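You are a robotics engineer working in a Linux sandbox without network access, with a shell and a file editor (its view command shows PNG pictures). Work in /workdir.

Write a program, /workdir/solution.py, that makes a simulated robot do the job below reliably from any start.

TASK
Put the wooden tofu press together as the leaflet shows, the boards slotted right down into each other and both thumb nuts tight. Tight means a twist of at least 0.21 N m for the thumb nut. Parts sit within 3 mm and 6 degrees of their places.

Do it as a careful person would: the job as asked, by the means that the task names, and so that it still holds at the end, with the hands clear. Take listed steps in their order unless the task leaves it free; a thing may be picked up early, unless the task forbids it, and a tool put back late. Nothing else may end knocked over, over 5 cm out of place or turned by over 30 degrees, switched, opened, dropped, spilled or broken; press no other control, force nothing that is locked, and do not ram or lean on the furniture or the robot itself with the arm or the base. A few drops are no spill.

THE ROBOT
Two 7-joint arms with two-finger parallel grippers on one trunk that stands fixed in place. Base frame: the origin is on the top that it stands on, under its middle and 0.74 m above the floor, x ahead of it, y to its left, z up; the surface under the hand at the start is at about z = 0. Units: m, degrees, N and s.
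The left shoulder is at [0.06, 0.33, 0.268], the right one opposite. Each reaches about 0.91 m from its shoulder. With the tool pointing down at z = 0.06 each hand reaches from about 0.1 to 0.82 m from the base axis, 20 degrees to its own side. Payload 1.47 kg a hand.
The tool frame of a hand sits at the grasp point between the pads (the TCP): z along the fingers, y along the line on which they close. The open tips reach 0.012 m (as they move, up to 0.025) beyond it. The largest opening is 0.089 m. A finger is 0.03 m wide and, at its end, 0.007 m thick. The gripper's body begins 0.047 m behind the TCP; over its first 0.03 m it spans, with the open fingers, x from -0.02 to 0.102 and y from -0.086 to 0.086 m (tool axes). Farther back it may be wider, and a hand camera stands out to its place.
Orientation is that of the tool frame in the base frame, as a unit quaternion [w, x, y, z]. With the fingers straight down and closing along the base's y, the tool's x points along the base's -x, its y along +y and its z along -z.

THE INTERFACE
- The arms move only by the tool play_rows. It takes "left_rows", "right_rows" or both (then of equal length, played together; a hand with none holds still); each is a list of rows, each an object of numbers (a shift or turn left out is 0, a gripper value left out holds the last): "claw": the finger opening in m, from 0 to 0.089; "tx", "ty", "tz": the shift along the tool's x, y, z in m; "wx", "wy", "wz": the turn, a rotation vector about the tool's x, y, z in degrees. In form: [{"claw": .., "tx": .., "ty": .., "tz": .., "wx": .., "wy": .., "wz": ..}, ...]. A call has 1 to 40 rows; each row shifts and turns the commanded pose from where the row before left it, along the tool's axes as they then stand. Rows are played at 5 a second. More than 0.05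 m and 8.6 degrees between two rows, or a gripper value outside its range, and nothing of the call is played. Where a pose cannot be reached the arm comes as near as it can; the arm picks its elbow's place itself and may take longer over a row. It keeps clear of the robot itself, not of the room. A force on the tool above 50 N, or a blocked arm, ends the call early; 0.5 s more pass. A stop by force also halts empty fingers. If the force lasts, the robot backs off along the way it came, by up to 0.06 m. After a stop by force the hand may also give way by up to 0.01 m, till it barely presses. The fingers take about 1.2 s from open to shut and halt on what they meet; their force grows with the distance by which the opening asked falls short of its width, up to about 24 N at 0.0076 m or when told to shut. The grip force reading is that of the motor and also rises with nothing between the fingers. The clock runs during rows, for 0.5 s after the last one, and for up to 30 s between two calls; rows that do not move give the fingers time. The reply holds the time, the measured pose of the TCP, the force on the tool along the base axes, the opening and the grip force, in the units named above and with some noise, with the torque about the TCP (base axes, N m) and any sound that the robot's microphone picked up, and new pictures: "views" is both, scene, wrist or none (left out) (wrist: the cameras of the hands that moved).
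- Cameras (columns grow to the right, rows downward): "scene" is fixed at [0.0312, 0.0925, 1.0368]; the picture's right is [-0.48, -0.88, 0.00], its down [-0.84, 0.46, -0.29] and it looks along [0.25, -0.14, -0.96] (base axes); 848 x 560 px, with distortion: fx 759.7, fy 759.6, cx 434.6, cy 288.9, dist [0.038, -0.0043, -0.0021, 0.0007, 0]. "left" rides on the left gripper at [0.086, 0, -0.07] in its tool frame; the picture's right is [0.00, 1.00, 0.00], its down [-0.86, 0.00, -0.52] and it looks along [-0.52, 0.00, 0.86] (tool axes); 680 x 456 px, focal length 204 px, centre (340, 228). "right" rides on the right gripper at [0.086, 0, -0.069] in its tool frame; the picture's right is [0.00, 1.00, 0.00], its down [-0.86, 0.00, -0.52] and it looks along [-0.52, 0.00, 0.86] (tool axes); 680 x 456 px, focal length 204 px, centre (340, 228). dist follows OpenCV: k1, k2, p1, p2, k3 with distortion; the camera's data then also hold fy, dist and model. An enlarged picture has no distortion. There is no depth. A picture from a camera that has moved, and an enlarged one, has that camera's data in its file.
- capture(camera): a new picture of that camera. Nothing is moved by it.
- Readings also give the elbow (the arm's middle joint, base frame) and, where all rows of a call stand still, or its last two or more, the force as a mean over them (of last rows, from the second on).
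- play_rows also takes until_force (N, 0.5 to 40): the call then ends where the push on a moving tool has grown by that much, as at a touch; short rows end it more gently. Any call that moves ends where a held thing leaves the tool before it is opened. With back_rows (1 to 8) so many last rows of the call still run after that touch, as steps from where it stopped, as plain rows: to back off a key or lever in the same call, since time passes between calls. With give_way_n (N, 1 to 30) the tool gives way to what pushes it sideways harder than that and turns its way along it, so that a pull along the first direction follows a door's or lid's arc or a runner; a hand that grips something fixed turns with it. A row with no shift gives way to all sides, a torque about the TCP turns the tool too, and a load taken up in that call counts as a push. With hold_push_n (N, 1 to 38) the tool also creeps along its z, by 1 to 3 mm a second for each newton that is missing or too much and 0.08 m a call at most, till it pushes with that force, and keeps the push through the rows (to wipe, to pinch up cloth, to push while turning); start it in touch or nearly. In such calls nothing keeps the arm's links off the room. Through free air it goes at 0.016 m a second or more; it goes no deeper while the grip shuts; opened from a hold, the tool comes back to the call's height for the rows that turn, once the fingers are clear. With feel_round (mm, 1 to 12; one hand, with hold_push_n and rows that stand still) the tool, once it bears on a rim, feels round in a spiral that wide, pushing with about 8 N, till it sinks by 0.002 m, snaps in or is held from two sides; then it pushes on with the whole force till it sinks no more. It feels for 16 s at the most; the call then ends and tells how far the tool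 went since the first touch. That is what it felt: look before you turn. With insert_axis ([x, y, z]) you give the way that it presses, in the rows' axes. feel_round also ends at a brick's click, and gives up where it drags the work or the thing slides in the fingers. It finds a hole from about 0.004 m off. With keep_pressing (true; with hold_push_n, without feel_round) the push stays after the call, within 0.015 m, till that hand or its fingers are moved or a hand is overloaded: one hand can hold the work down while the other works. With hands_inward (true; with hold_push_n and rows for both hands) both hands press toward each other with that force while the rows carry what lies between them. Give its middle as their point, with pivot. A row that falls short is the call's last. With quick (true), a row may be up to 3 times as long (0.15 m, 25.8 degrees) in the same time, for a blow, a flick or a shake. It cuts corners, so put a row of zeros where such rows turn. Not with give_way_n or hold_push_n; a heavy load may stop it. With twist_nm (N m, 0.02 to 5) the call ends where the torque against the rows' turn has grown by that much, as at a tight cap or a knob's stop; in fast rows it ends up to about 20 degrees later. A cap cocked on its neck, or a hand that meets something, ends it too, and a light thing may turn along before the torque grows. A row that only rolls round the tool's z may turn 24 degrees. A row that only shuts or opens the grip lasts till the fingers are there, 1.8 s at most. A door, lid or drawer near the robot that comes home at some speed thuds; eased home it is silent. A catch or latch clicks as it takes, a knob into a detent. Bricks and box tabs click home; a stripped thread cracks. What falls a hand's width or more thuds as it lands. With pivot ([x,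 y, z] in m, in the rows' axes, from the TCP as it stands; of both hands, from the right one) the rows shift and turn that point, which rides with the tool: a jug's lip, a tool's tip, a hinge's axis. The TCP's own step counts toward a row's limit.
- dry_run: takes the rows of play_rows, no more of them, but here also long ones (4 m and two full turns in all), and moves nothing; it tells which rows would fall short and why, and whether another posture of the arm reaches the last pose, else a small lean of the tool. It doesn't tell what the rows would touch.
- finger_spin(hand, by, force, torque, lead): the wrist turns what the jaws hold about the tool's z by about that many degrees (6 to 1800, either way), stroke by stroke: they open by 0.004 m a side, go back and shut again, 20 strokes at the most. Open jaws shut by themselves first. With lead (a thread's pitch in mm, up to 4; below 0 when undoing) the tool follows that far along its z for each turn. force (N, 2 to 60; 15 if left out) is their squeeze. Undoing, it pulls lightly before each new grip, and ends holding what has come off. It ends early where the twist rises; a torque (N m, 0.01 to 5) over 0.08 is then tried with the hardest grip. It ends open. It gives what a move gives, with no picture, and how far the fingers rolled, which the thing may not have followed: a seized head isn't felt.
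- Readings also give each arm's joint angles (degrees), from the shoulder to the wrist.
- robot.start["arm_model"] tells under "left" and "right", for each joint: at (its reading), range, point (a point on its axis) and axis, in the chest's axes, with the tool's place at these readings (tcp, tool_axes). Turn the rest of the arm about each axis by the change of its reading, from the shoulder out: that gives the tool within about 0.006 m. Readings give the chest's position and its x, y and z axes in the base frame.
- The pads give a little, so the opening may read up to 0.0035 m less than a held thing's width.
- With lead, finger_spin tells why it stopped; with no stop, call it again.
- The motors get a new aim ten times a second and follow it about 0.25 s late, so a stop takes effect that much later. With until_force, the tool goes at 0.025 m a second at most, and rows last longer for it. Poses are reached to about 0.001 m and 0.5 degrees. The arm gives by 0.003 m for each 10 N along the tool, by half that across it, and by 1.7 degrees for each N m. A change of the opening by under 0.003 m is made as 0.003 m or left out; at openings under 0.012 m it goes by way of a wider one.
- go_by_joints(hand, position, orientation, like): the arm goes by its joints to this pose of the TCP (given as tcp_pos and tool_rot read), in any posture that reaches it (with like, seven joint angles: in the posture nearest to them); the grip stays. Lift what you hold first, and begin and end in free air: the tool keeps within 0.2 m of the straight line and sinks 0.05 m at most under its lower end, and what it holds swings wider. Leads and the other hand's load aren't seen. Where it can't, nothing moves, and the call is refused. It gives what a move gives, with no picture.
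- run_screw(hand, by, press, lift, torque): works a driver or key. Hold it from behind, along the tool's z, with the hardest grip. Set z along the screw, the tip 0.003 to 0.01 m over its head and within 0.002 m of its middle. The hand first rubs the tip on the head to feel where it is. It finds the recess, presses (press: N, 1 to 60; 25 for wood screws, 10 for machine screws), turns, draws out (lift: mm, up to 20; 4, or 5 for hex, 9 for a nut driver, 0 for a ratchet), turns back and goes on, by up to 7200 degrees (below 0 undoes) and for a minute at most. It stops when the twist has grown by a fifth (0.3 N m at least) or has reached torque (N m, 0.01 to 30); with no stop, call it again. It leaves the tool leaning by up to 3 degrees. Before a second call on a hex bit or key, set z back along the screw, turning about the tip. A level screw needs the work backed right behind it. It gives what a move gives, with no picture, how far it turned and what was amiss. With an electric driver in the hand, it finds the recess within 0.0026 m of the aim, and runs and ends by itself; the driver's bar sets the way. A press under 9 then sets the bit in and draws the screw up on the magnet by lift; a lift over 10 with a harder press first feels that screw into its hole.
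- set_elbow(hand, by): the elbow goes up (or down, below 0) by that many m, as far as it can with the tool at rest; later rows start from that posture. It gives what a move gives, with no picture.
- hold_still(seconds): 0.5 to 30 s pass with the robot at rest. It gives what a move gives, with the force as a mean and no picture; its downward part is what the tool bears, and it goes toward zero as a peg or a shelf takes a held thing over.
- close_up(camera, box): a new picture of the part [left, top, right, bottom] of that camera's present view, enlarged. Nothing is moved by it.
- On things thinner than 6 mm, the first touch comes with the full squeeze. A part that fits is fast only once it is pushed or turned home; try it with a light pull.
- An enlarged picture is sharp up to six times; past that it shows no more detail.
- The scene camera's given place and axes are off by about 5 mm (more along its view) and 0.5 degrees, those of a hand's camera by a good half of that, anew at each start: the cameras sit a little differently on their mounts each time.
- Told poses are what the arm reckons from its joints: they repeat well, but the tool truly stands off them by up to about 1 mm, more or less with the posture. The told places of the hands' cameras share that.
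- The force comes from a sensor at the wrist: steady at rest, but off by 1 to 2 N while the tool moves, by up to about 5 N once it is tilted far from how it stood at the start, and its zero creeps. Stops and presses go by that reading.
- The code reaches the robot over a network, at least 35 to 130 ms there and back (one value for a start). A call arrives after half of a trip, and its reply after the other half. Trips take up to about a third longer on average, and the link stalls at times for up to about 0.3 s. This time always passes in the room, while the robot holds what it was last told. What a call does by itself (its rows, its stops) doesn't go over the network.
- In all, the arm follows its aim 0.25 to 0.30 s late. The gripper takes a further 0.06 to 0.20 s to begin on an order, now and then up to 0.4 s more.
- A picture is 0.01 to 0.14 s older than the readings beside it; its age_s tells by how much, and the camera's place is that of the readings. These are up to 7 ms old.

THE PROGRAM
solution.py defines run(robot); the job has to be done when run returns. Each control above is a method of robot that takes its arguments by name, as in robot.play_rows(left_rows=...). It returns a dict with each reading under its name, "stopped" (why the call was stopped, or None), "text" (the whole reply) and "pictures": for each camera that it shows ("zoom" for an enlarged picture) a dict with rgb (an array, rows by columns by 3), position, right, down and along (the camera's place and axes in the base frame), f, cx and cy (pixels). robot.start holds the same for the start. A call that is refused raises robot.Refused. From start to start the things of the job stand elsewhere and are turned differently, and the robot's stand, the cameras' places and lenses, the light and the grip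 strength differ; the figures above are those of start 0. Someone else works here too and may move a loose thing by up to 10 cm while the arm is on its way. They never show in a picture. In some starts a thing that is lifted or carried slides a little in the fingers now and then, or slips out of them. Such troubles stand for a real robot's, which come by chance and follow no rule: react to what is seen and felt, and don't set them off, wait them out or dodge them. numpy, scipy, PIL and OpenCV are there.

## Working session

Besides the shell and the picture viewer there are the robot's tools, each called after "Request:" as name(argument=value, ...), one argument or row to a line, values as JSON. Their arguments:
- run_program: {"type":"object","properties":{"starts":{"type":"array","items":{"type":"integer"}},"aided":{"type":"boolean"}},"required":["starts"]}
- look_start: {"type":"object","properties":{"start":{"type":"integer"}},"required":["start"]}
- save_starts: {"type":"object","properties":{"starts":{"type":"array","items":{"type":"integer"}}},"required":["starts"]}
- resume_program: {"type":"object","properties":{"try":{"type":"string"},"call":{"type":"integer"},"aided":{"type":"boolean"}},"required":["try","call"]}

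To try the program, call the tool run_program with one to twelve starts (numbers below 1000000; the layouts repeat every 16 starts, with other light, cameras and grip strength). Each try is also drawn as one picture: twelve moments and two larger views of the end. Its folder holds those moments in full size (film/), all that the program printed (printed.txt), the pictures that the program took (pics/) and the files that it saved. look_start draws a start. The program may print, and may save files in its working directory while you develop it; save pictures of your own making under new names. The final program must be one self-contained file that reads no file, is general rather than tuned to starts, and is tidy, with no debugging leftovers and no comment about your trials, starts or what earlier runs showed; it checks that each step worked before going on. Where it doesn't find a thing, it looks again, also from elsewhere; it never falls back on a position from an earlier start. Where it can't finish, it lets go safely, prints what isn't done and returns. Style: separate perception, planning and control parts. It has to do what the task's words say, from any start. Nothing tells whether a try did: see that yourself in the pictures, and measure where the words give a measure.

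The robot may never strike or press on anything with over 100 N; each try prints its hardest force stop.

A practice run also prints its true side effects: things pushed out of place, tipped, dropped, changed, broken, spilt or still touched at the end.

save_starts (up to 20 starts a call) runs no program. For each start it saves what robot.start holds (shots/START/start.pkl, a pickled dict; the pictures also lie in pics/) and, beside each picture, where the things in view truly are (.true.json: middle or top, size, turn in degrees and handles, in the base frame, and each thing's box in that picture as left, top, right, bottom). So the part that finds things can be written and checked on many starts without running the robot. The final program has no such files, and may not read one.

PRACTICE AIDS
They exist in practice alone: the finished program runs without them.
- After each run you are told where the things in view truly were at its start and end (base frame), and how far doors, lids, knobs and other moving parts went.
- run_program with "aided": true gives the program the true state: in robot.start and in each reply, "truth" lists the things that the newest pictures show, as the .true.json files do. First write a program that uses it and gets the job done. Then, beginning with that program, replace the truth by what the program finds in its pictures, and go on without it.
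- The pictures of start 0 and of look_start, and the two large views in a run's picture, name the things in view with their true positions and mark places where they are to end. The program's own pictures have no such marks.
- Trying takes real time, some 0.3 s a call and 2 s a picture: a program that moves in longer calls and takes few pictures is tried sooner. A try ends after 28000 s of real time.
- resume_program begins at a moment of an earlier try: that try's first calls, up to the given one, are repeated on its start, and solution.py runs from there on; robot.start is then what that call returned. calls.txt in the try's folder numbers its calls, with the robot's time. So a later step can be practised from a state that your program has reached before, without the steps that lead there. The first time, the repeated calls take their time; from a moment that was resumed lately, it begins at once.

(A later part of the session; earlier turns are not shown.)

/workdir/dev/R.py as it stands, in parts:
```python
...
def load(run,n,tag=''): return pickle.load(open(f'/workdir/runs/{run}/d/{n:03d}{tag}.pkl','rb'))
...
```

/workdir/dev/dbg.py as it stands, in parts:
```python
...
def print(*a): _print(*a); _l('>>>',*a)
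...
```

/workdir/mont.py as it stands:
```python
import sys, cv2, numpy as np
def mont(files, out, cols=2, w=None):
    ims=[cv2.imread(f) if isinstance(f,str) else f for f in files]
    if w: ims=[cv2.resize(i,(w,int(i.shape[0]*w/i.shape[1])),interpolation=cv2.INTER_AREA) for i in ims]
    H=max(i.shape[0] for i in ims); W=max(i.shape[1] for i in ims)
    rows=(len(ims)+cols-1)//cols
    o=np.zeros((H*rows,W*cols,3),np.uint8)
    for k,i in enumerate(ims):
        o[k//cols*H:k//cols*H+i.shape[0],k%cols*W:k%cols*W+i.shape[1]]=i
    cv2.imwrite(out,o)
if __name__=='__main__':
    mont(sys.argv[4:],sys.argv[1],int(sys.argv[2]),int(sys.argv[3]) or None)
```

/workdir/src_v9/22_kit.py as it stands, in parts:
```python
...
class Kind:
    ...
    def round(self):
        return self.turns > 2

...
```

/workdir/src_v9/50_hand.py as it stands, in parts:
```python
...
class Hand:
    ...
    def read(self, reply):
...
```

```bash
cd /workdir; cat > dev/pl_bias.py <<'EOF'
import json,glob,numpy as np
D={'059_start1015':((225,43),(-2,-2)),'059_start1016':((97,162),(2,-1)),'059_start1017':((268,-240),(2,1)),'059_start1018':((201,131),(0,-1)),'059_start1019':((262,-105),(0,-1)),'059_start1020':((266,10),(1,-1)),
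'060_start1021':((216,-41),(0,0)),'060_start1022':((256,-34),(0,-2)),'060_start1023':((256,-204),(0,0)),'060_start1024':((271,10),(2,0)),'060_start1025':((197,25),(-1,-1)),'060_start1026':((209,-56),(-2,-2)),
'058_start1012':((268,-61),(0,2)),'058_start161':((196,29),(0,-1)),'058_start110':((254,-34),(0,-1)),'058_start1014':((278,-91),(1,-1))}
out=[]
for r,(b,d) in D.items():
    hit=None
    for f in sorted(glob.glob(f'/workdir/runs/{r}/pics/*_zoom.json')):
        j=json.load(open(f)); a,dn,p,ri=(np.array(j[k]) for k in('along','down','position','right'))
        x=-.52*a-.86*dn; z=.86*a-.52*dn; t=(p-.086*x+.07*z)*1000
        if np.hypot(*(t[:2]-b))<20 and 98<t[2]<110: hit=(f[-13:-10],t,x,ri,z); break
    if not hit: print(r,'none'); continue
    n,t,x,ri,z=hit; u=x[:2]/np.linalg.norm(x[:2]); v=ri[:2]
    out.append((u@d,v@d)); print(r,n,t.round(),'cam dir',u.round(1),'lean %.0f'%np.degrees(np.arcsin(x[2])),'toward cam %.1f right %.1f'%out[-1])
print(np.mean(out,0),np.std(out,0))
EOF
python3 dev/pl_bias.py; for r in runs/05[248]*/log.txt; do grep -A22 "FIT plunger" $r | grep "lowered\|seated" | sed 's/.*\(lowered\|seated\)/\1/' | cut -c1-75 | tr '\n' ' '; echo; done
```

```text
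059_start1015 296 [224.  45. 101.] cam dir [-0.1 -1. ] lean 0 toward cam 2.1 right 1.9
059_start1016 293 [106. 162. 105.] cam dir [ 1.  -0.3] lean -20 toward cam 2.2 right 0.4
059_start1017 325 [ 269. -244.  101.] cam dir [-0. -1.] lean -0 toward cam -1.0 right -2.0
059_start1018 none
059_start1019 335 [ 263. -101.  102.] cam dir [ 0. -1.] lean 0 toward cam 1.0 right 0.0
059_start1020 274 [265.   7. 100.] cam dir [-0. -1.] lean -0 toward cam 1.0 right -1.0
060_start1021 321 [213. -44. 107.] cam dir [-0.1 -1. ] lean 1 toward cam 0.0 right 0.0
060_start1022 310 [256. -36. 102.] cam dir [ 0. -1.] lean -0 toward cam 2.0 right 0.0
060_start1023 292 [ 261. -206.  108.] cam dir [ 0.1 -1. ] lean -1 toward cam 0.0 right 0.0
060_start1024 313 [266.  11. 102.] cam dir [-0.2 -1. ] lean -1 toward cam -0.4 right -2.0
060_start1025 313 [197.  28. 102.] cam dir [ 0.9 -0.3] lean -0 toward cam -0.6 right 1.3
060_start1026 312 [209. -56. 101.] cam dir [ 0. -1.] lean 0 toward cam 2.0 right 2.0
058_start1012 305 [271. -46. 105.] cam dir [0.2 1. ] lean -25 toward cam 2.0 right -0.4
058_start161 310 [199.  27. 101.] cam dir [ 0.9 -0.3] lean -0 toward cam 0.3 right 0.9
058_start110 294 [255. -35. 101.] cam dir [ 0. -1.] lean 0 toward cam 1.0 right 0.0
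058_start1014 366 [278. -91. 102.] cam dir [-0. -1.] lean 0 toward cam 1.0 right -1.0
[0.83665123 0.00974   ] [1.04222263 1.16052432]
lowered -3: [ 0.04 -0.79  0.07 -0.06 -1.03  0.12] F [0.  0.5 0.4] op 22.1 seated s0.95 w0.78 n290 [-1.3  -0.58 -0.34 -0.04  0.2   0.31]  
lowered -3: [-0.67 -1.03  0.1  -0.09 -0.72 -0.14] F [0.7 0.6 0.1] op 21.9 seated s0.93 w0.64 n280 [-1.08 -0.86 -0.12 -0.08  0.29 -0.08]  
lowered -3: [ 0.36 -1.02  0.26  0.05 -0.9  -0.25] F [-0.4  0.   0.5] op 22. seated s0.94 w0.79 n285 [-0.81 -0.77  0.16  0.03  0.3  -0.15]  
lowered -3: [-0.16  0.09 -0.46  0.11 -1.02 -0.25] F [-0.5  0.3  6.2] op 21. seated s0.95 w0.79 n267 [-1.03 -0.06 -0.83  0.08  0.43 -0.13]  
lowered -3: [ 0.46  0.53  0.02 -0.01 -0.01  0.06] F [-0.4  0.1  1.7] op 22. seated s0.96 w0.89 n260 [-1.04  0.66  0.02  0.14 -0.34  0.03]  
lowered -3: [-0.34 -0.07  0.14 -0.04 -0.15 -0.18] F [-0.6  1.4  0. ] op 22. seated s0.93 w0.87 n271 [-0.61 -0.23 -0.01 -0.03  0.06 -0.37]  
lowered -3: [ 0.82 -0.07  0.5  -0.04 -1.76 -0.17] F [-0.6 -0.1  0.4] op 22. seated s0.93 w0.56 n263 [ 0.05  0.39  0.01  0.09 -0.13  0.05]  
lowered -3: [ 0.63 -0.39  0.86  0.07 -1.47  0.22] F [ 0.  -0.4  0.5] op 22. seated s0.94 w0.67 n265 [-0.01 -0.6   0.43 -0.06  0.02  0.23]  
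lowered -3: [ 0.2   1.22  0.81  0.09 -1.6   0.29] F [ 0.2 -0.8  0.2] op 22. seated s0.98 w0.96 n275 [ 0.36  0.88  0.49  0.21 -0.61  0.25]  
lowered -3: [0.43 0.02 0.62 0.17 0.16 0.27] F [-0.5 -0.2 -0.2] op 22.1 seated s0.91 w0.66 n270 [-0.42  0.08  0.01  0.22  0.16  0.44]  
lowered -3: [ 0.43 -0.01  0.6  -0.1   0.03  0.17] F [-0.2  0.2  0.4] op 22. seated s0.94 w0.87 n261 [-0.35 -0.24  0.38 -0.11 -0.78 -0.14]  
lowered -3: [-0.16  0.05  0.83  0.01  0.81  0.45] F [0.2 0.9 0.7] op 21.9 seated s0.97 w0.82 n265 [ 0.41  0.09 -0.15  0.16  0.26  0.48]  
lowered -3: [ 0.63  0.    0.8   0.09 -0.41  0.06] F [ 0.6 -0.2  1.8] op 21. seated s0.92 w0.60 n244 [-0.67 -0.16  0.61 -0.04 -0.13 -0.04]  
lowered -3: [ 0.13 -0.04  0.65 -0.13 -1.25  0.38] F [-0.1  0.9  0.2] op 22. seated s0.93 w0.66 n283 [-0.47 -0.37  0.51 -0.17  0.1   0.17]  
lowered -3: [0.02 0.05 0.63 0.   0.19 0.28] F [-0.2 -0.2 -0.1] op 22.0 seated s0.95 w0.70 n262 [-0.    0.04 -0.14  0.05  0.02  0.34]  
lowered -3: [ 0.36  1.    0.72  0.36 -1.19  0.29] F [ 0.2 -0.4  0.5] op 22. seated s0.95 w0.73 n267 [ 0.11  0.89  0.29  0.19 -0.35  0.23]  
```

View /workdir/runs/059_start1017/film.png

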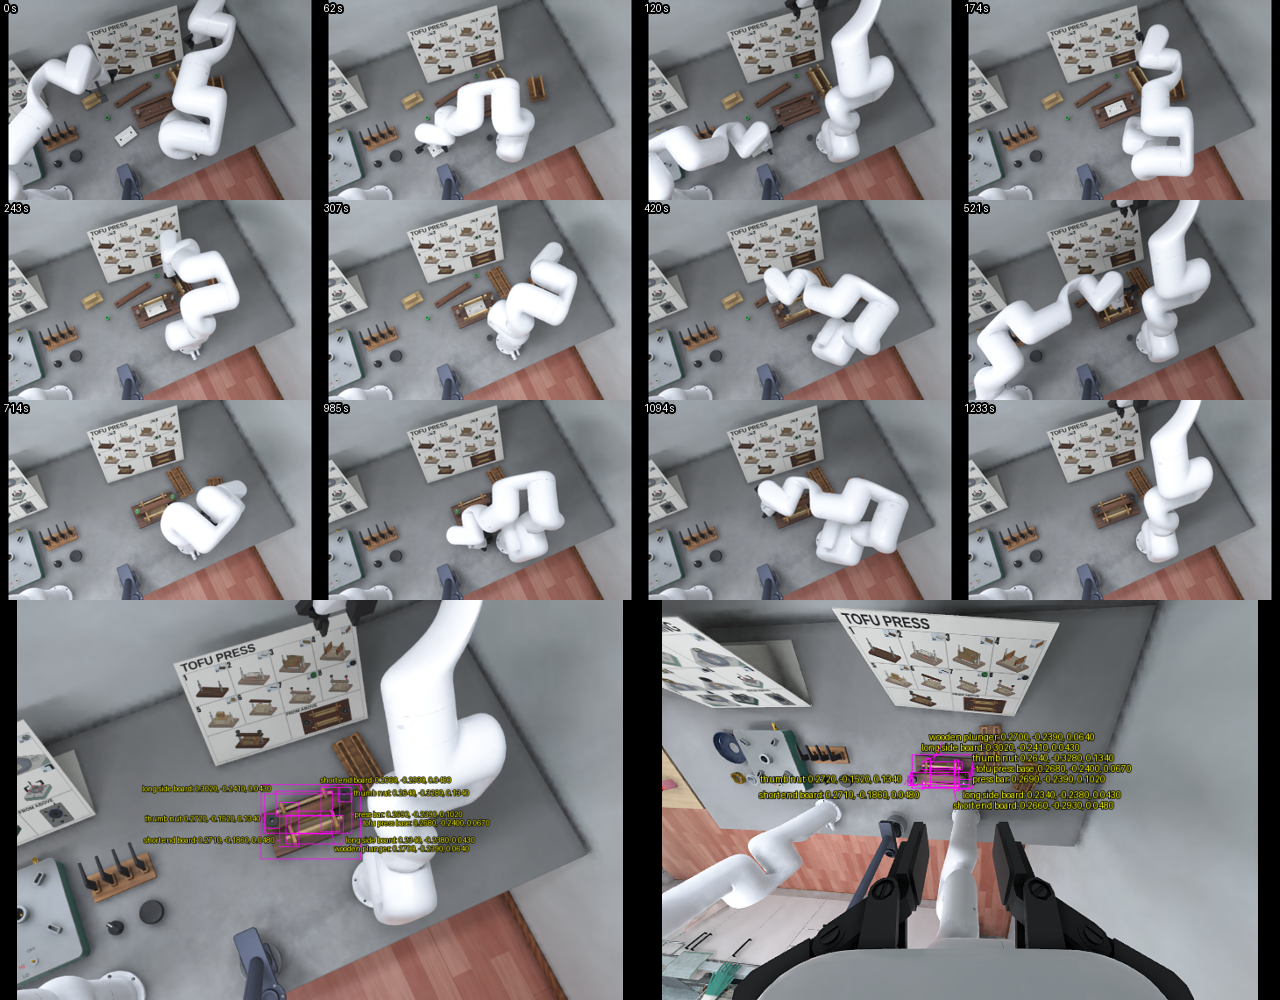

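```bash
cd /workdir; grep -n "capture\|hold_still" runs/059_start1017/calls.txt; n=$(grep -n "capture" runs/059_start1017/calls.txt | sed -n 3p | cut -d: -f1); sed -n "$((n-16)),$((n))p" runs/059_start1017/calls.txt | tr '\n' ';'; ls runs/059_start1017/pics | grep -E "left.png|right.png" | tr '\n' ' '
```

```text
11:11 14.3 s capture
18:18 15.5 s capture
35:35 70.6 s capture
42:42 71.5 s capture
19 15.6 s close_up;20 15.7 s close_up;21 15.9 s close_up;22 16.0 s close_up;23 16.2 s close_up;24 16.3 s close_up;25 47.6 s play_rows;26 49.5 s go_by_joints;27 51.3 s go_by_joints;28 56.4 s play_rows;29 56.5 s close_up;30 60.0 s play_rows;31 61.5 s play_rows;32 65.8 s play_rows;33 68.5 s go_by_joints;34 70.4 s go_by_joints;35 70.6 s capture;000_left.png 000_right.png 013_left.png 020_right.png 042_left.png 049_right.png 
```

Request:
run_program(
  starts=[1027,1028,1029,1030,1031,1032],
)

```text
start 1027: the program ran to its end; ended at 1047 s after 632 calls; force stops 0; side effects: none; picture: runs/061_start1027/film.png
truly, at the start (base frame, m): tofu press base middle [0.273, 0.028, 0.067], turned -80.0 degrees; drain plate middle [0.069, 0.206, 0.006], turned -75.0 degrees; long side board middle [0.36, -0.144, 0.04], turned -169.0 degrees; short end board middle [0.317, -0.276, 0.035], turned -176.0 degrees; long side board middle [0.368, -0.185, 0.04], turned -169.0 degrees; short end board middle [0.319, -0.318, 0.035], turned -176.0 degrees; wooden plunger middle [0.348, 0.27, 0.029], turned 160.0 degrees; press bar middle [0.408, 0.068, 0.007], turned -86.0 degrees; rubber buffer middle [0.148, 0.046, 0.008], turned 154.0 degrees; thumb nut middle [0.12, -0.142, 0.009], turned 148.0 degrees; thumb nut middle [0.169, -0.233, 0.009], turned 76.0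 degrees; long board rack middle [0.364, -0.165, 0.01], turned -79.0 degrees; leaflet middle [0.593, 0.036, 0.133], turned -87.0 degrees; short board rack middle [0.318, -0.297, 0.01], turned -86.0 degrees; iron pot prong middle [0.345, 0.425, 0.044], turned -180.0 degrees; iron pot prong middle [0.345, 0.465, 0.044], turned -180.0 degrees
truly, at the end (base frame, m): tofu press base middle [0.272, 0.03, 0.067], turned -80.0 degrees; long side board middle [0.238, 0.024, 0.043], turned -80.0 degrees; short end board middle [0.281, -0.024, 0.048], turned -170.0 degrees; long side board middle [0.305, 0.036, 0.043], turned -80.0 degrees; short end board middle [0.262, 0.083, 0.048], turned -170.0 degrees; wooden plunger middle [0.272, 0.029, 0.064], turned 100.0 degrees; press bar middle [0.271, 0.029, 0.102], turned -80.0 degrees; rubber buffer middle [0.287, -0.056, 0.117], turned 93.0 degrees; rubber buffer middle [0.256, 0.116, 0.117], turned 66.0 degrees; thumb nut middle [0.287, -0.057, 0.134], turned -107.0 degrees; thumb nut middle [0.257, 0.117, 0.134], turned -85.0 degrees
Setback: the buffer is not where it was.
The press is together.

start 1028: the program ran to its end; ended at 1039 s after 611 calls; force stops 0; side effects: none; picture: runs/061_start1028/film.png
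truly, at the start (base frame, m): tofu press base middle [0.268, -0.062, 0.067], turned -102.0 degrees; drain plate middle [0.373, 0.162, 0.006], turned -34.0 degrees; long side board middle [0.378, -0.263, 0.04], turned -178.0 degrees; short end board middle [0.191, -0.402, 0.035], turned -159.0 degrees; long side board middle [0.379, -0.305, 0.04], turned -178.0 degrees; short end board middle [0.206, -0.441, 0.035], turned -159.0 degrees; wooden plunger middle [0.135, 0.213, 0.029], turned 47.0 degrees; press bar middle [0.38, -0.085, 0.007], turned -90.0 degrees; rubber buffer middle [0.422, -0.129, 0.008], turned 113.0 degrees; rubber buffer middle [0.129, -0.031, 0.008], turned 61.0 degrees; thumb nut middle [0.191, -0.275, 0.009], turned 71.0 degrees; thumb nut middle [0.314, -0.378, 0.009], turned 78.0 degrees; leaflet middle [0.554, -0.014, 0.133], turned -91.0 degrees; long board rack middle [0.379, -0.284, 0.01], turned -88.0 degrees; short board rack middle [0.199, -0.421, 0.01], turned -69.0 degrees; iron pot prong middle [0.345, 0.325, 0.044], turned -180.0 degrees
truly, at the end (base frame, m): tofu press base middle [0.266, -0.06, 0.067], turned -102.0 degrees; drain plate middle [0.266, -0.06, 0.029], turned -102.0 degrees; long side board middle [0.233, -0.053, 0.043], turned -102.0 degrees; short end board middle [0.277, -0.006, 0.048], turned -12.0 degrees; long side board middle [0.299, -0.066, 0.043], turned -101.0 degrees; short end board middle [0.255, -0.112, 0.048], turned 169.0 degrees; wooden plunger middle [0.268, -0.058, 0.064], turned -101.0 degrees; press bar middle [0.267, -0.059, 0.102], turned 78.0 degrees; rubber buffer middle [0.249, -0.145, 0.117], turned 70.0 degrees; rubber buffer middle [0.284, 0.026, 0.117], turned 165.0 degrees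; thumb nut middle [0.284, 0.027, 0.134], turned 8.0 degrees; thumb nut middle [0.248, -0.146, 0.134], turned 8.0 degrees
The press is together.

start 1029: the program ran to its end; ended at 1033 s after 630 calls; force stops 0; side effects: none; picture: runs/061_start1029/film.png
truly, at the start (base frame, m): tofu press base middle [0.269, 0.006, 0.067], turned -94.0 degrees; drain plate middle [0.254, 0.263, 0.006], turned 7.0 degrees; long side board middle [0.353, -0.154, 0.04], turned 176.0 degrees; short end board middle [0.366, -0.304, 0.035], turned 154.0 degrees; long side board middle [0.35, -0.196, 0.04], turned 176.0 degrees; short end board middle [0.348, -0.342, 0.035], turned 154.0 degrees; wooden plunger middle [0.402, 0.311, 0.029], turned 12.0 degrees; press bar middle [0.388, 0.043, 0.007], turned -86.0 degrees; rubber buffer middle [0.283, 0.195, 0.008], turned -116.0 degrees; thumb nut middle [0.131, -0.165, 0.009], turned -131.0 degrees; thumb nut middle [0.191, -0.145, 0.009], turned 78.0 degrees; leaflet middle [0.566, -0.088, 0.133], turned -94.0 degrees; iron pot prong middle [0.345, 0.425, 0.044], turned -180.0 degrees; long board rack middle [0.351, -0.175, 0.01], turned -94.0 degrees; iron pot prong middle [0.345, 0.465, 0.044], turned -180.0 degrees; iron pot prong middle [0.345, 0.505, 0.044], turned -180.0 degrees
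truly, at the end (base frame, m): tofu press base middle [0.273, 0.008, 0.067], turned -94.0 degrees; drain plate middle [0.274, 0.008, 0.029], turned 86.0 degrees; long side board middle [0.24, 0.011, 0.043], turned -94.0 degrees; short end board middle [0.278, 0.061, 0.048], turned -4.0 degrees; long side board middle [0.308, 0.005, 0.043], turned -94.0 degrees; short end board middle [0.27, -0.046, 0.048], turned -4.0 degrees; wooden plunger middle [0.275, 0.008, 0.064], turned -94.0 degrees; press bar middle [0.274, 0.008, 0.102], turned -94.0 degrees; rubber buffer middle [0.267, -0.079, 0.117], turned -9.0 degrees; rubber buffer middle [0.28, 0.095, 0.117], turned 108.0 degrees; thumb nut middle [0.28, 0.096, 0.134], turned 126.0 degrees; thumb nut middle [0.267, -0.079, 0.134], turned 148.0 degrees
The press is together.

start 1030: the program ran to its end; ended at 1120 s after 656 calls; force stops 0; side effects: none; picture: runs/061_start1030/film.png
truly, at the start (base frame, m): tofu press base middle [0.277, -0.091, 0.067], turned 90.0 degrees; drain plate middle [0.232, 0.137, 0.006], turned 103.0 degrees; long side board middle [0.35, -0.252, 0.04], turned 176.0 degrees; short end board middle [0.374, -0.386, 0.035], turned 152.0 degrees; long side board middle [0.347, -0.294, 0.04], turned 176.0 degrees; short end board middle [0.354, -0.423, 0.035], turned 152.0 degrees; wooden plunger middle [0.376, 0.203, 0.029], turned -135.0 degrees; press bar middle [0.408, -0.023, 0.007], turned -90.0 degrees; rubber buffer middle [0.11, -0.08, 0.008], turned 112.0 degrees; rubber buffer middle [0.114, 0.055, 0.008], turned 106.0 degrees; thumb nut middle [0.058, -0.129, 0.009], turned 178.0 degrees; thumb nut middle [0.17, -0.243, 0.009], turned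 81.0 degrees; long board rack middle [0.348, -0.273, 0.01], turned -94.0 degrees; short board rack middle [0.364, -0.404, 0.01], turned -118.0 degrees; leaflet middle [0.568, -0.072, 0.133], turned -90.0 degrees; iron pot prong middle [0.345, 0.325, 0.044], turned -180.0 degrees
truly, at the end (base frame, m): tofu press base middle [0.279, -0.089, 0.067], turned 91.0 degrees; drain plate middle [0.279, -0.089, 0.029], turned 91.0 degrees; long side board middle [0.245, -0.09, 0.043], turned -89.0 degrees; short end board middle [0.28, -0.143, 0.048], turned 1.0 degrees; long side board middle [0.313, -0.088, 0.043], turned -89.0 degrees; short end board middle [0.278, -0.035, 0.048], turned -179.0 degrees; wooden plunger middle [0.28, -0.09, 0.064], turned -89.0 degrees; press bar middle [0.279, -0.088, 0.102], turned -89.0 degrees; rubber buffer middle [0.28, -0.177, 0.117], turned 112.0 degrees; rubber buffer middle [0.277, -0.002, 0.117], turned 15.0 degrees; thumb nut middle [0.28, -0.177, 0.134], turned 155.0 degrees; thumb nut middle [0.277, -0.001, 0.134], turned -93.0 degrees
Setback: the plunger is not between the fingers.
The press is together.

start 1031: the program ran to its end; ended at 1086 s after 645 calls; force stops 0; side effects: none; picture: runs/061_start1031/film.png
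truly, at the start (base frame, m): tofu press base middle [0.225, 0.046, 0.067], turned -93.0 degrees; drain plate middle [0.207, 0.338, 0.006], turned -52.0 degrees; long side board middle [0.337, -0.161, 0.04], turned -179.0 degrees; short end board middle [0.373, -0.288, 0.035], turned -178.0 degrees; long side board middle [0.337, -0.203, 0.04], turned -179.0 degrees; short end board middle [0.374, -0.33, 0.035], turned -178.0 degrees; wooden plunger middle [0.355, 0.262, 0.029], turned 68.0 degrees; press bar middle [0.37, 0.069, 0.007], turned -84.0 degrees; rubber buffer middle [0.43, 0.026, 0.008], turned 28.0 degrees; rubber buffer middle [0.179, -0.123, 0.008], turned -51.0 degrees; thumb nut middle [0.116, -0.19, 0.009], turned -176.0 degrees; thumb nut middle [0.27, -0.257, 0.009], turned 82.0 degrees; long board rack middle [0.337, -0.182, 0.01], turned -89.0 degrees; short board rack middle [0.374, -0.309, 0.01], turned -88.0 degrees; leaflet middle [0.564, -0.017, 0.133], turned -91.0 degrees; iron pot prong middle [0.345, 0.425, 0.044], turned -180.0 degrees
truly, at the end (base frame, m): tofu press base middle [0.225, 0.049, 0.067], turned -93.0 degrees; long side board middle [0.192, 0.051, 0.043], turned -93.0 degrees; short end board middle [0.223, -0.005, 0.048], turned 177.0 degrees; long side board middle [0.26, 0.047, 0.043], turned -93.0 degrees; short end board middle [0.229, 0.103, 0.048], turned 177.0 degrees; wooden plunger middle [0.226, 0.047, 0.064], turned 87.0 degrees; press bar middle [0.226, 0.049, 0.102], turned -93.0 degrees; rubber buffer middle [0.221, -0.039, 0.117], turned 178.0 degrees; rubber buffer middle [0.231, 0.137, 0.117], turned 123.0 degrees; thumb nut middle [0.23, 0.137, 0.134], turned 85.0 degrees; thumb nut middle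 [0.221, -0.039, 0.134], turned 105.0 degrees
Setback: the buffer does not sit right.
The press is together.

start 1032: the program ran to its end; ended at 1174 s after 662 calls; force stops 0; side effects: none; picture: runs/061_start1032/film.png
truly, at the start (base frame, m): tofu press base middle [0.101, 0.163, 0.067], turned 163.0 degrees; drain plate middle [0.203, 0.327, 0.006], turned -117.0 degrees; long side board middle [0.344, -0.039, 0.04], turned 173.0 degrees; short end board middle [0.401, -0.175, 0.035], turned 150.0 degrees; long side board middle [0.338, -0.081, 0.04], turned 173.0 degrees; short end board middle [0.38, -0.211, 0.035], turned 150.0 degrees; wooden plunger middle [0.374, 0.374, 0.029], turned -111.0 degrees; press bar middle [0.351, 0.136, 0.007], turned -109.0 degrees; rubber buffer middle [0.435, 0.165, 0.008], turned -37.0 degrees; rubber buffer middle [0.262, 0.214, 0.008], turned 146.0 degrees; thumb nut middle [0.147, -0.099, 0.009], turned 5.0 degrees; thumb nut middle [0.096, -0.007, 0.009], turned 71.0 degrees; iron pot prong middle [0.345, 0.525, 0.044], turned -180.0 degrees; iron pot prong middle [0.345, 0.565, 0.044], turned -180.0 degrees; iron pot prong middle [0.345, 0.605, 0.044], turned -180.0 degrees; iron pot prong middle [0.345, 0.645, 0.044], turned -180.0 degrees
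truly, at the end (base frame, m): tofu press base middle [0.103, 0.162, 0.067], turned 162.0 degrees; long side board middle [0.114, 0.194, 0.043], turned -18.0 degrees; short end board middle [0.154, 0.145, 0.048], turned -108.0 degrees; long side board middle [0.092, 0.129, 0.043], turned -18.0 degrees; short end board middle [0.052, 0.178, 0.048], turned -108.0 degrees; wooden plunger middle [0.104, 0.161, 0.064], turned -18.0 degrees; press bar middle [0.104, 0.162, 0.102], turned -18.0 degrees; rubber buffer middle [0.187, 0.134, 0.117], turned 84.0 degrees; rubber buffer middle [0.02, 0.19, 0.117], turned 81.0 degrees; thumb nut middle [0.186, 0.134, 0.134], turned 137.0 degrees; thumb nut middle [0.019, 0.19, 0.134], turned -89.0 degrees
Setback: the right hand was stopped on its way.
The press is together.
```

```bash
cd /workdir; cat > dev/around.py <<'EOF'
import sys,glob,json,numpy as np,cv2
run=sys.argv[1]; L=open(f'runs/{run}/calls.txt').read().split('\n'); caps=[i for i,l in enumerate(L) if 'capture' in l][2::2]
P=sorted(glob.glob(f'runs/{run}/pics/*.png')); W=[i for i,p in enumerate(P) if p.endswith('_left.png')][2:]
for c,w in zip(caps,W):
    print(run,'; '.join(l.replace(' s ',' ').replace('play_rows','p').replace('go_by_joints','j').replace('close_up','c') for l in L[c-14:c+1]))
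    for p in P[w-4:w]:
        j=json.load(open(p[:-3]+'json')); a,dn,q=(np.array(j[k]) for k in('along','down','position')); x=-.52*a-.86*dn; z=.86*a-.52*dn
        print('  ',p,((q-.086*x+.07*z)*1000).round())
EOF
for r in 059_start1017 061_start1032 061_start1031; do python3 dev/around.py $r; done
```

```text
059_start1017 21 15.9 c; 22 16.0 c; 23 16.2 c; 24 16.3 c; 25 47.6 p; 26 49.5 j; 27 51.3 j; 28 56.4 p; 29 56.5 c; 30 60.0 p; 31 61.5 p; 32 65.8 p; 33 68.5 j; 34 70.4 j; 35 70.6 capture
   runs/059_start1017/pics/025_zoom.png [ 392. -361.  622.]
   runs/059_start1017/pics/026_zoom.png [ 392. -361.  622.]
   runs/059_start1017/pics/027_zoom.png [ 392. -361.  622.]
   runs/059_start1017/pics/034_zoom.png [200. -23.  99.]
061_start1032 29 58.8 p; 30 58.9 c; 31 62.7 p; 32 64.3 p; 33 64.4 c; 34 66.6 p; 35 67.4 p; 36 69.1 p; 37 71.8 p; 38 72.8 p; 39 74.1 p; 40 75.8 j; 41 77.3 j; 42 78.8 j; 43 78.9 capture
   runs/061_start1032/pics/026_zoom.png [ 392. -360.  621.]
   runs/061_start1032/pics/028_zoom.png [ 392. -360.  621.]
   runs/061_start1032/pics/035_zoom.png [218. 350.  98.]
   runs/061_start1032/pics/039_zoom.png [217. 354.  24.]
061_start1031 332 550.6 c; 333 552.8 p; 334 554.9 p; 335 560.0 p; 336 560.1 c; 337 560.2 c; 338 561.9 p; 339 564.8 p; 340 564.9 c; 341 565.1 c; 342 566.9 p; 343 568.4 j; 344 570.3 j; 345 572.1 j; 346 572.2 capture
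   runs/061_start1031/pics/377_zoom.png [230. 135. 137.]
   runs/061_start1031/pics/378_zoom.png [230. 135. 137.]
   runs/061_start1031/pics/381_zoom.png [230. 135. 184.]
   runs/061_start1031/pics/382_zoom.png [230. 135. 184.]
```

```bash
cd /workdir && md5sum solution.py /tmp/final_v9.py && wc -l solution.py && python3 -m py_compile solution.py && echo compiled && grep -nE "open\(|pickle|truth|\.json|imwrite|np\.save|np\.load|TODO|DEBUG|debug|dbg|trial|start [0-9]" solution.py; echo "---"; grep -n "^import\|^from" solution.py; echo "---"; grep -n "^# =\|^# -\|^class \|^def run" solution.py | head -80; ls runs | tail -20
```

```text
1afbe128653b015044cbcbd8592cf9d1  solution.py
1afbe128653b015044cbcbd8592cf9d1  /tmp/final_v9.py
2782 solution.py
compiled
---
7:import copy
8:import functools
9:import itertools
10:from collections import Counter
11:from dataclasses import dataclass, field, replace
13:import cv2
14:import numpy as np
15:from scipy import ndimage
16:from scipy.sparse.csgraph import dijkstra
17:from scipy.spatial import ConvexHull
18:from scipy.spatial.transform import Rotation
---
24:# =============================================================================
26:# =============================================================================
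128:# =============================================================================
130:# =============================================================================
133:class Shape:
289:class Room:
419:class Hold:
450:class Kind:
528:class Step:
674:# =============================================================================
676:# =============================================================================
684:class View:
748:class Fit:
876:class Area:
1007:class Clues:
1138:class Thing:
1145:class World:
1210:class Survey:
1388:# =============================================================================
1390:# =============================================================================
1393:class Arm:
1512:class Grasp:
1533:class Way:
1543:class Reach:
1552:class Transfer:
1659:class Planner:
1954:class Chooser:
2042:# =============================================================================
2044:# =============================================================================
2047:class Setback(Exception):
2051:class Misfit(Setback):
2055:class Hand:
2262:class Crew:
2332:class Taker:
2457:class Fitter:
2609:class Screwer:
2681:# =============================================================================
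2683:# =============================================================================
2686:class Job:
2781:def run(robot):
058_start110
058_start161
059_start1015
059_start1016
059_start1017
059_start1018
059_start1019
059_start1020
060_start1021
060_start1022
060_start1023
060_start1024
060_start1025
060_start1026
061_start1027
061_start1028
061_start1029
061_start1030
061_start1031
061_start1032
```

```bash
cd /workdir && python3 mont.py pics/a.png 4 420 runs/059_start1017/pics/034_zoom.png runs/059_start1017/pics/042_left.png runs/061_start1032/pics/035_zoom.png runs/061_start1032/pics/039_zoom.png runs/061_start1031/pics/377_zoom.png runs/061_start1031/pics/378_zoom.png runs/061_start1031/pics/381_zoom.png runs/061_start1031/pics/382_zoom.png; for d in runs/059_* runs/060_* runs/061_*; do echo "== $d"; cat $d/printed.txt | head -12; done
```

```text
== runs/059_start1015
The press is together.
== runs/059_start1016
The press is together.
== runs/059_start1017
Setback: the right hand was stopped on its way.
The press is together.
== runs/059_start1018
Setback: there is no room to grip the drain plate that way.
Setback: the short board is not between the fingers.
The press is together.
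== runs/059_start1019
Setback: the plunger is not where it was.
The press is together.
== runs/059_start1020
The press is together.
== runs/060_start1021
The press is together.
== runs/060_start1022
The press is together.
== runs/060_start1023
Setback: there is no room to grip the buffer that way.
The press is together.
== runs/060_start1024
Setback: the plunger is not where it was.
The press is together.
== runs/060_start1025
Setback: the drain plate is not where it was.
The press is together.
== runs/060_start1026
The press is together.
== runs/061_start1027
Setback: the buffer is not where it was.
The press is together.
== runs/061_start1028
The press is together.
== runs/061_start1029
The press is together.
== runs/061_start1030
Setback: the plunger is not between the fingers.
The press is together.
== runs/061_start1031
Setback: the buffer does not sit right.
The press is together.
== runs/061_start1032
Setback: the right hand was stopped on its way.
The press is together.
```

View /workdir/pics/a.png

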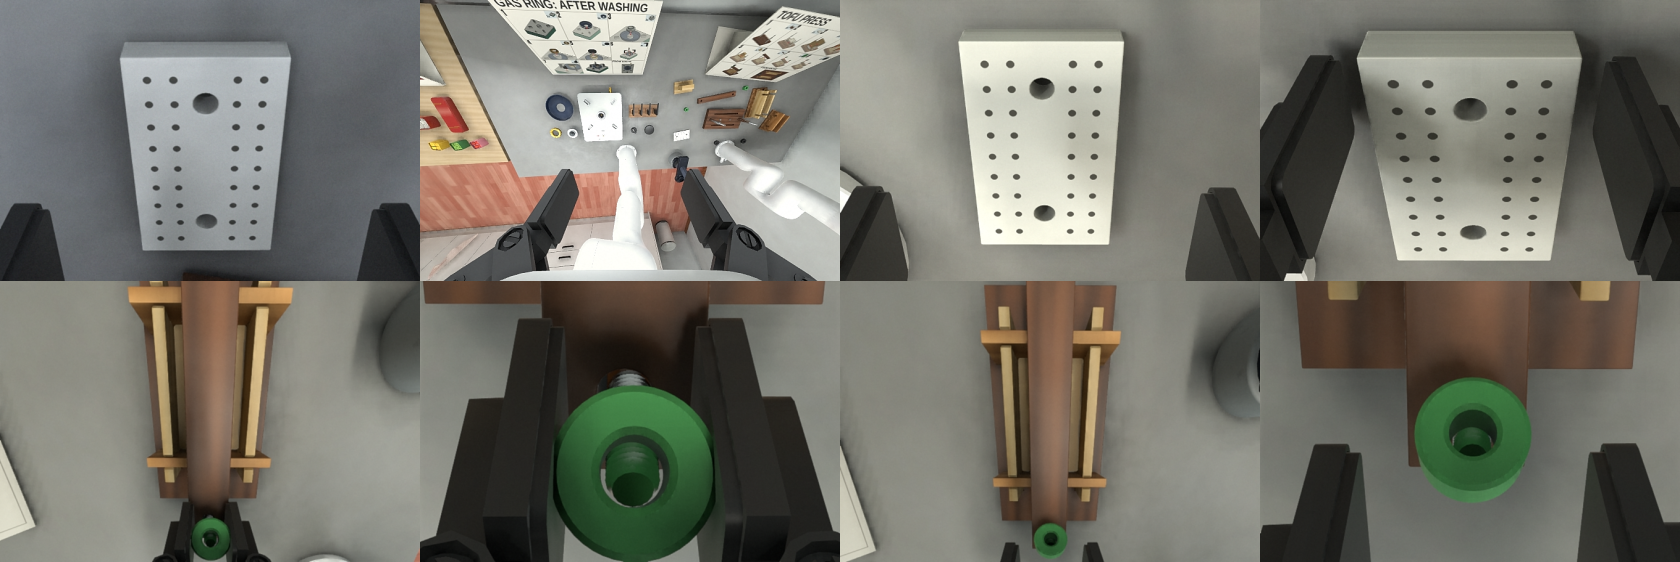

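```bash
cd /workdir && python3 dev/around.py runs/059_start1017 2>&1 | cut -c1-220 | head -40; echo; python3 dev/around.py runs/061_start1032 2>&1 | cut -c1-220 | head -40; echo; python3 dev/around.py runs/061_start1031 2>&1 | cut -c1-220 | head -40
```

```text
Traceback (most recent call last):
  File "/workdir/dev/around.py", line 2, in <module>
    run=sys.argv[1]; L=open(f'runs/{run}/calls.txt').read().split('\n'); caps=[i for i,l in enumerate(L) if 'capture' in l][2::2]
                       ~~~~^^^^^^^^^^^^^^^^^^^^^^^^^
FileNotFoundError: [Errno 2] No such file or directory: 'runs/runs/059_start1017/calls.txt'

Traceback (most recent call last):
  File "/workdir/dev/around.py", line 2, in <module>
    run=sys.argv[1]; L=open(f'runs/{run}/calls.txt').read().split('\n'); caps=[i for i,l in enumerate(L) if 'capture' in l][2::2]
                       ~~~~^^^^^^^^^^^^^^^^^^^^^^^^^
FileNotFoundError: [Errno 2] No such file or directory: 'runs/runs/061_start1032/calls.txt'

Traceback (most recent call last):
  File "/workdir/dev/around.py", line 2, in <module>
    run=sys.argv[1]; L=open(f'runs/{run}/calls.txt').read().split('\n'); caps=[i for i,l in enumerate(L) if 'capture' in l][2::2]
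                       ~~~~^^^^^^^^^^^^^^^^^^^^^^^^^
FileNotFoundError: [Errno 2] No such file or directory: 'runs/runs/061_start1031/calls.txt'
```

```bash
cd /workdir && sed -n 28,44p runs/059_start1017/calls.txt | cut -c1-260; echo; sed -n 32,46p runs/061_start1032/calls.txt | cut -c1-260; echo; sed -n 372,392p runs/061_start1031/calls.txt | cut -c1-260; ls runs/061_start1031 runs/061_start1031/film
```

```text
28 56.4 s play_rows
29 56.5 s close_up
30 60.0 s play_rows
31 61.5 s play_rows
32 65.8 s play_rows
33 68.5 s go_by_joints
34 70.4 s go_by_joints
35 70.6 s capture
36 70.7 s close_up
37 70.8 s close_up
38 71.0 s close_up
39 71.1 s close_up
40 71.2 s close_up
41 71.3 s close_up
42 71.5 s capture
43 71.7 s close_up
44 71.8 s close_up

32 64.3 s play_rows
33 64.4 s close_up
34 66.6 s play_rows
35 67.4 s play_rows
36 69.1 s play_rows
37 71.8 s play_rows
38 72.8 s play_rows
39 74.1 s play_rows
40 75.8 s go_by_joints
41 77.3 s go_by_joints
42 78.8 s go_by_joints
43 78.9 s capture
44 79.1 s close_up
45 79.2 s close_up
46 79.3 s close_up

372 622.6 s close_up
373 624.8 s go_by_joints
374 626.7 s go_by_joints
375 626.9 s close_up
376 629.0 s play_rows
377 629.1 s close_up
378 629.3 s close_up
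379 631.7 s play_rows
380 633.4 s play_rows
381 633.5 s close_up
382 633.7 s close_up
383 639.3 s play_rows
384 639.5 s close_up
385 639.6 s close_up
386 641.2 s play_rows
387 644.1 s play_rows
388 644.2 s close_up
389 644.4 s close_up
390 646.2 s play_rows
391 650.6 s play_rows
392 652.8 s go_by_joints
runs/061_start1031:
calls.txt
film
film.png
pics
printed.txt
solution.py

runs/061_start1031/film:
00_0s.png
01_58s.png
02_98s.png
03_130s.png
04_189s.png
05_265s.png
06_372s.png
07_513s.png
08_713s.png
09_835s.png
10_976s.png
11_1086s.png
```

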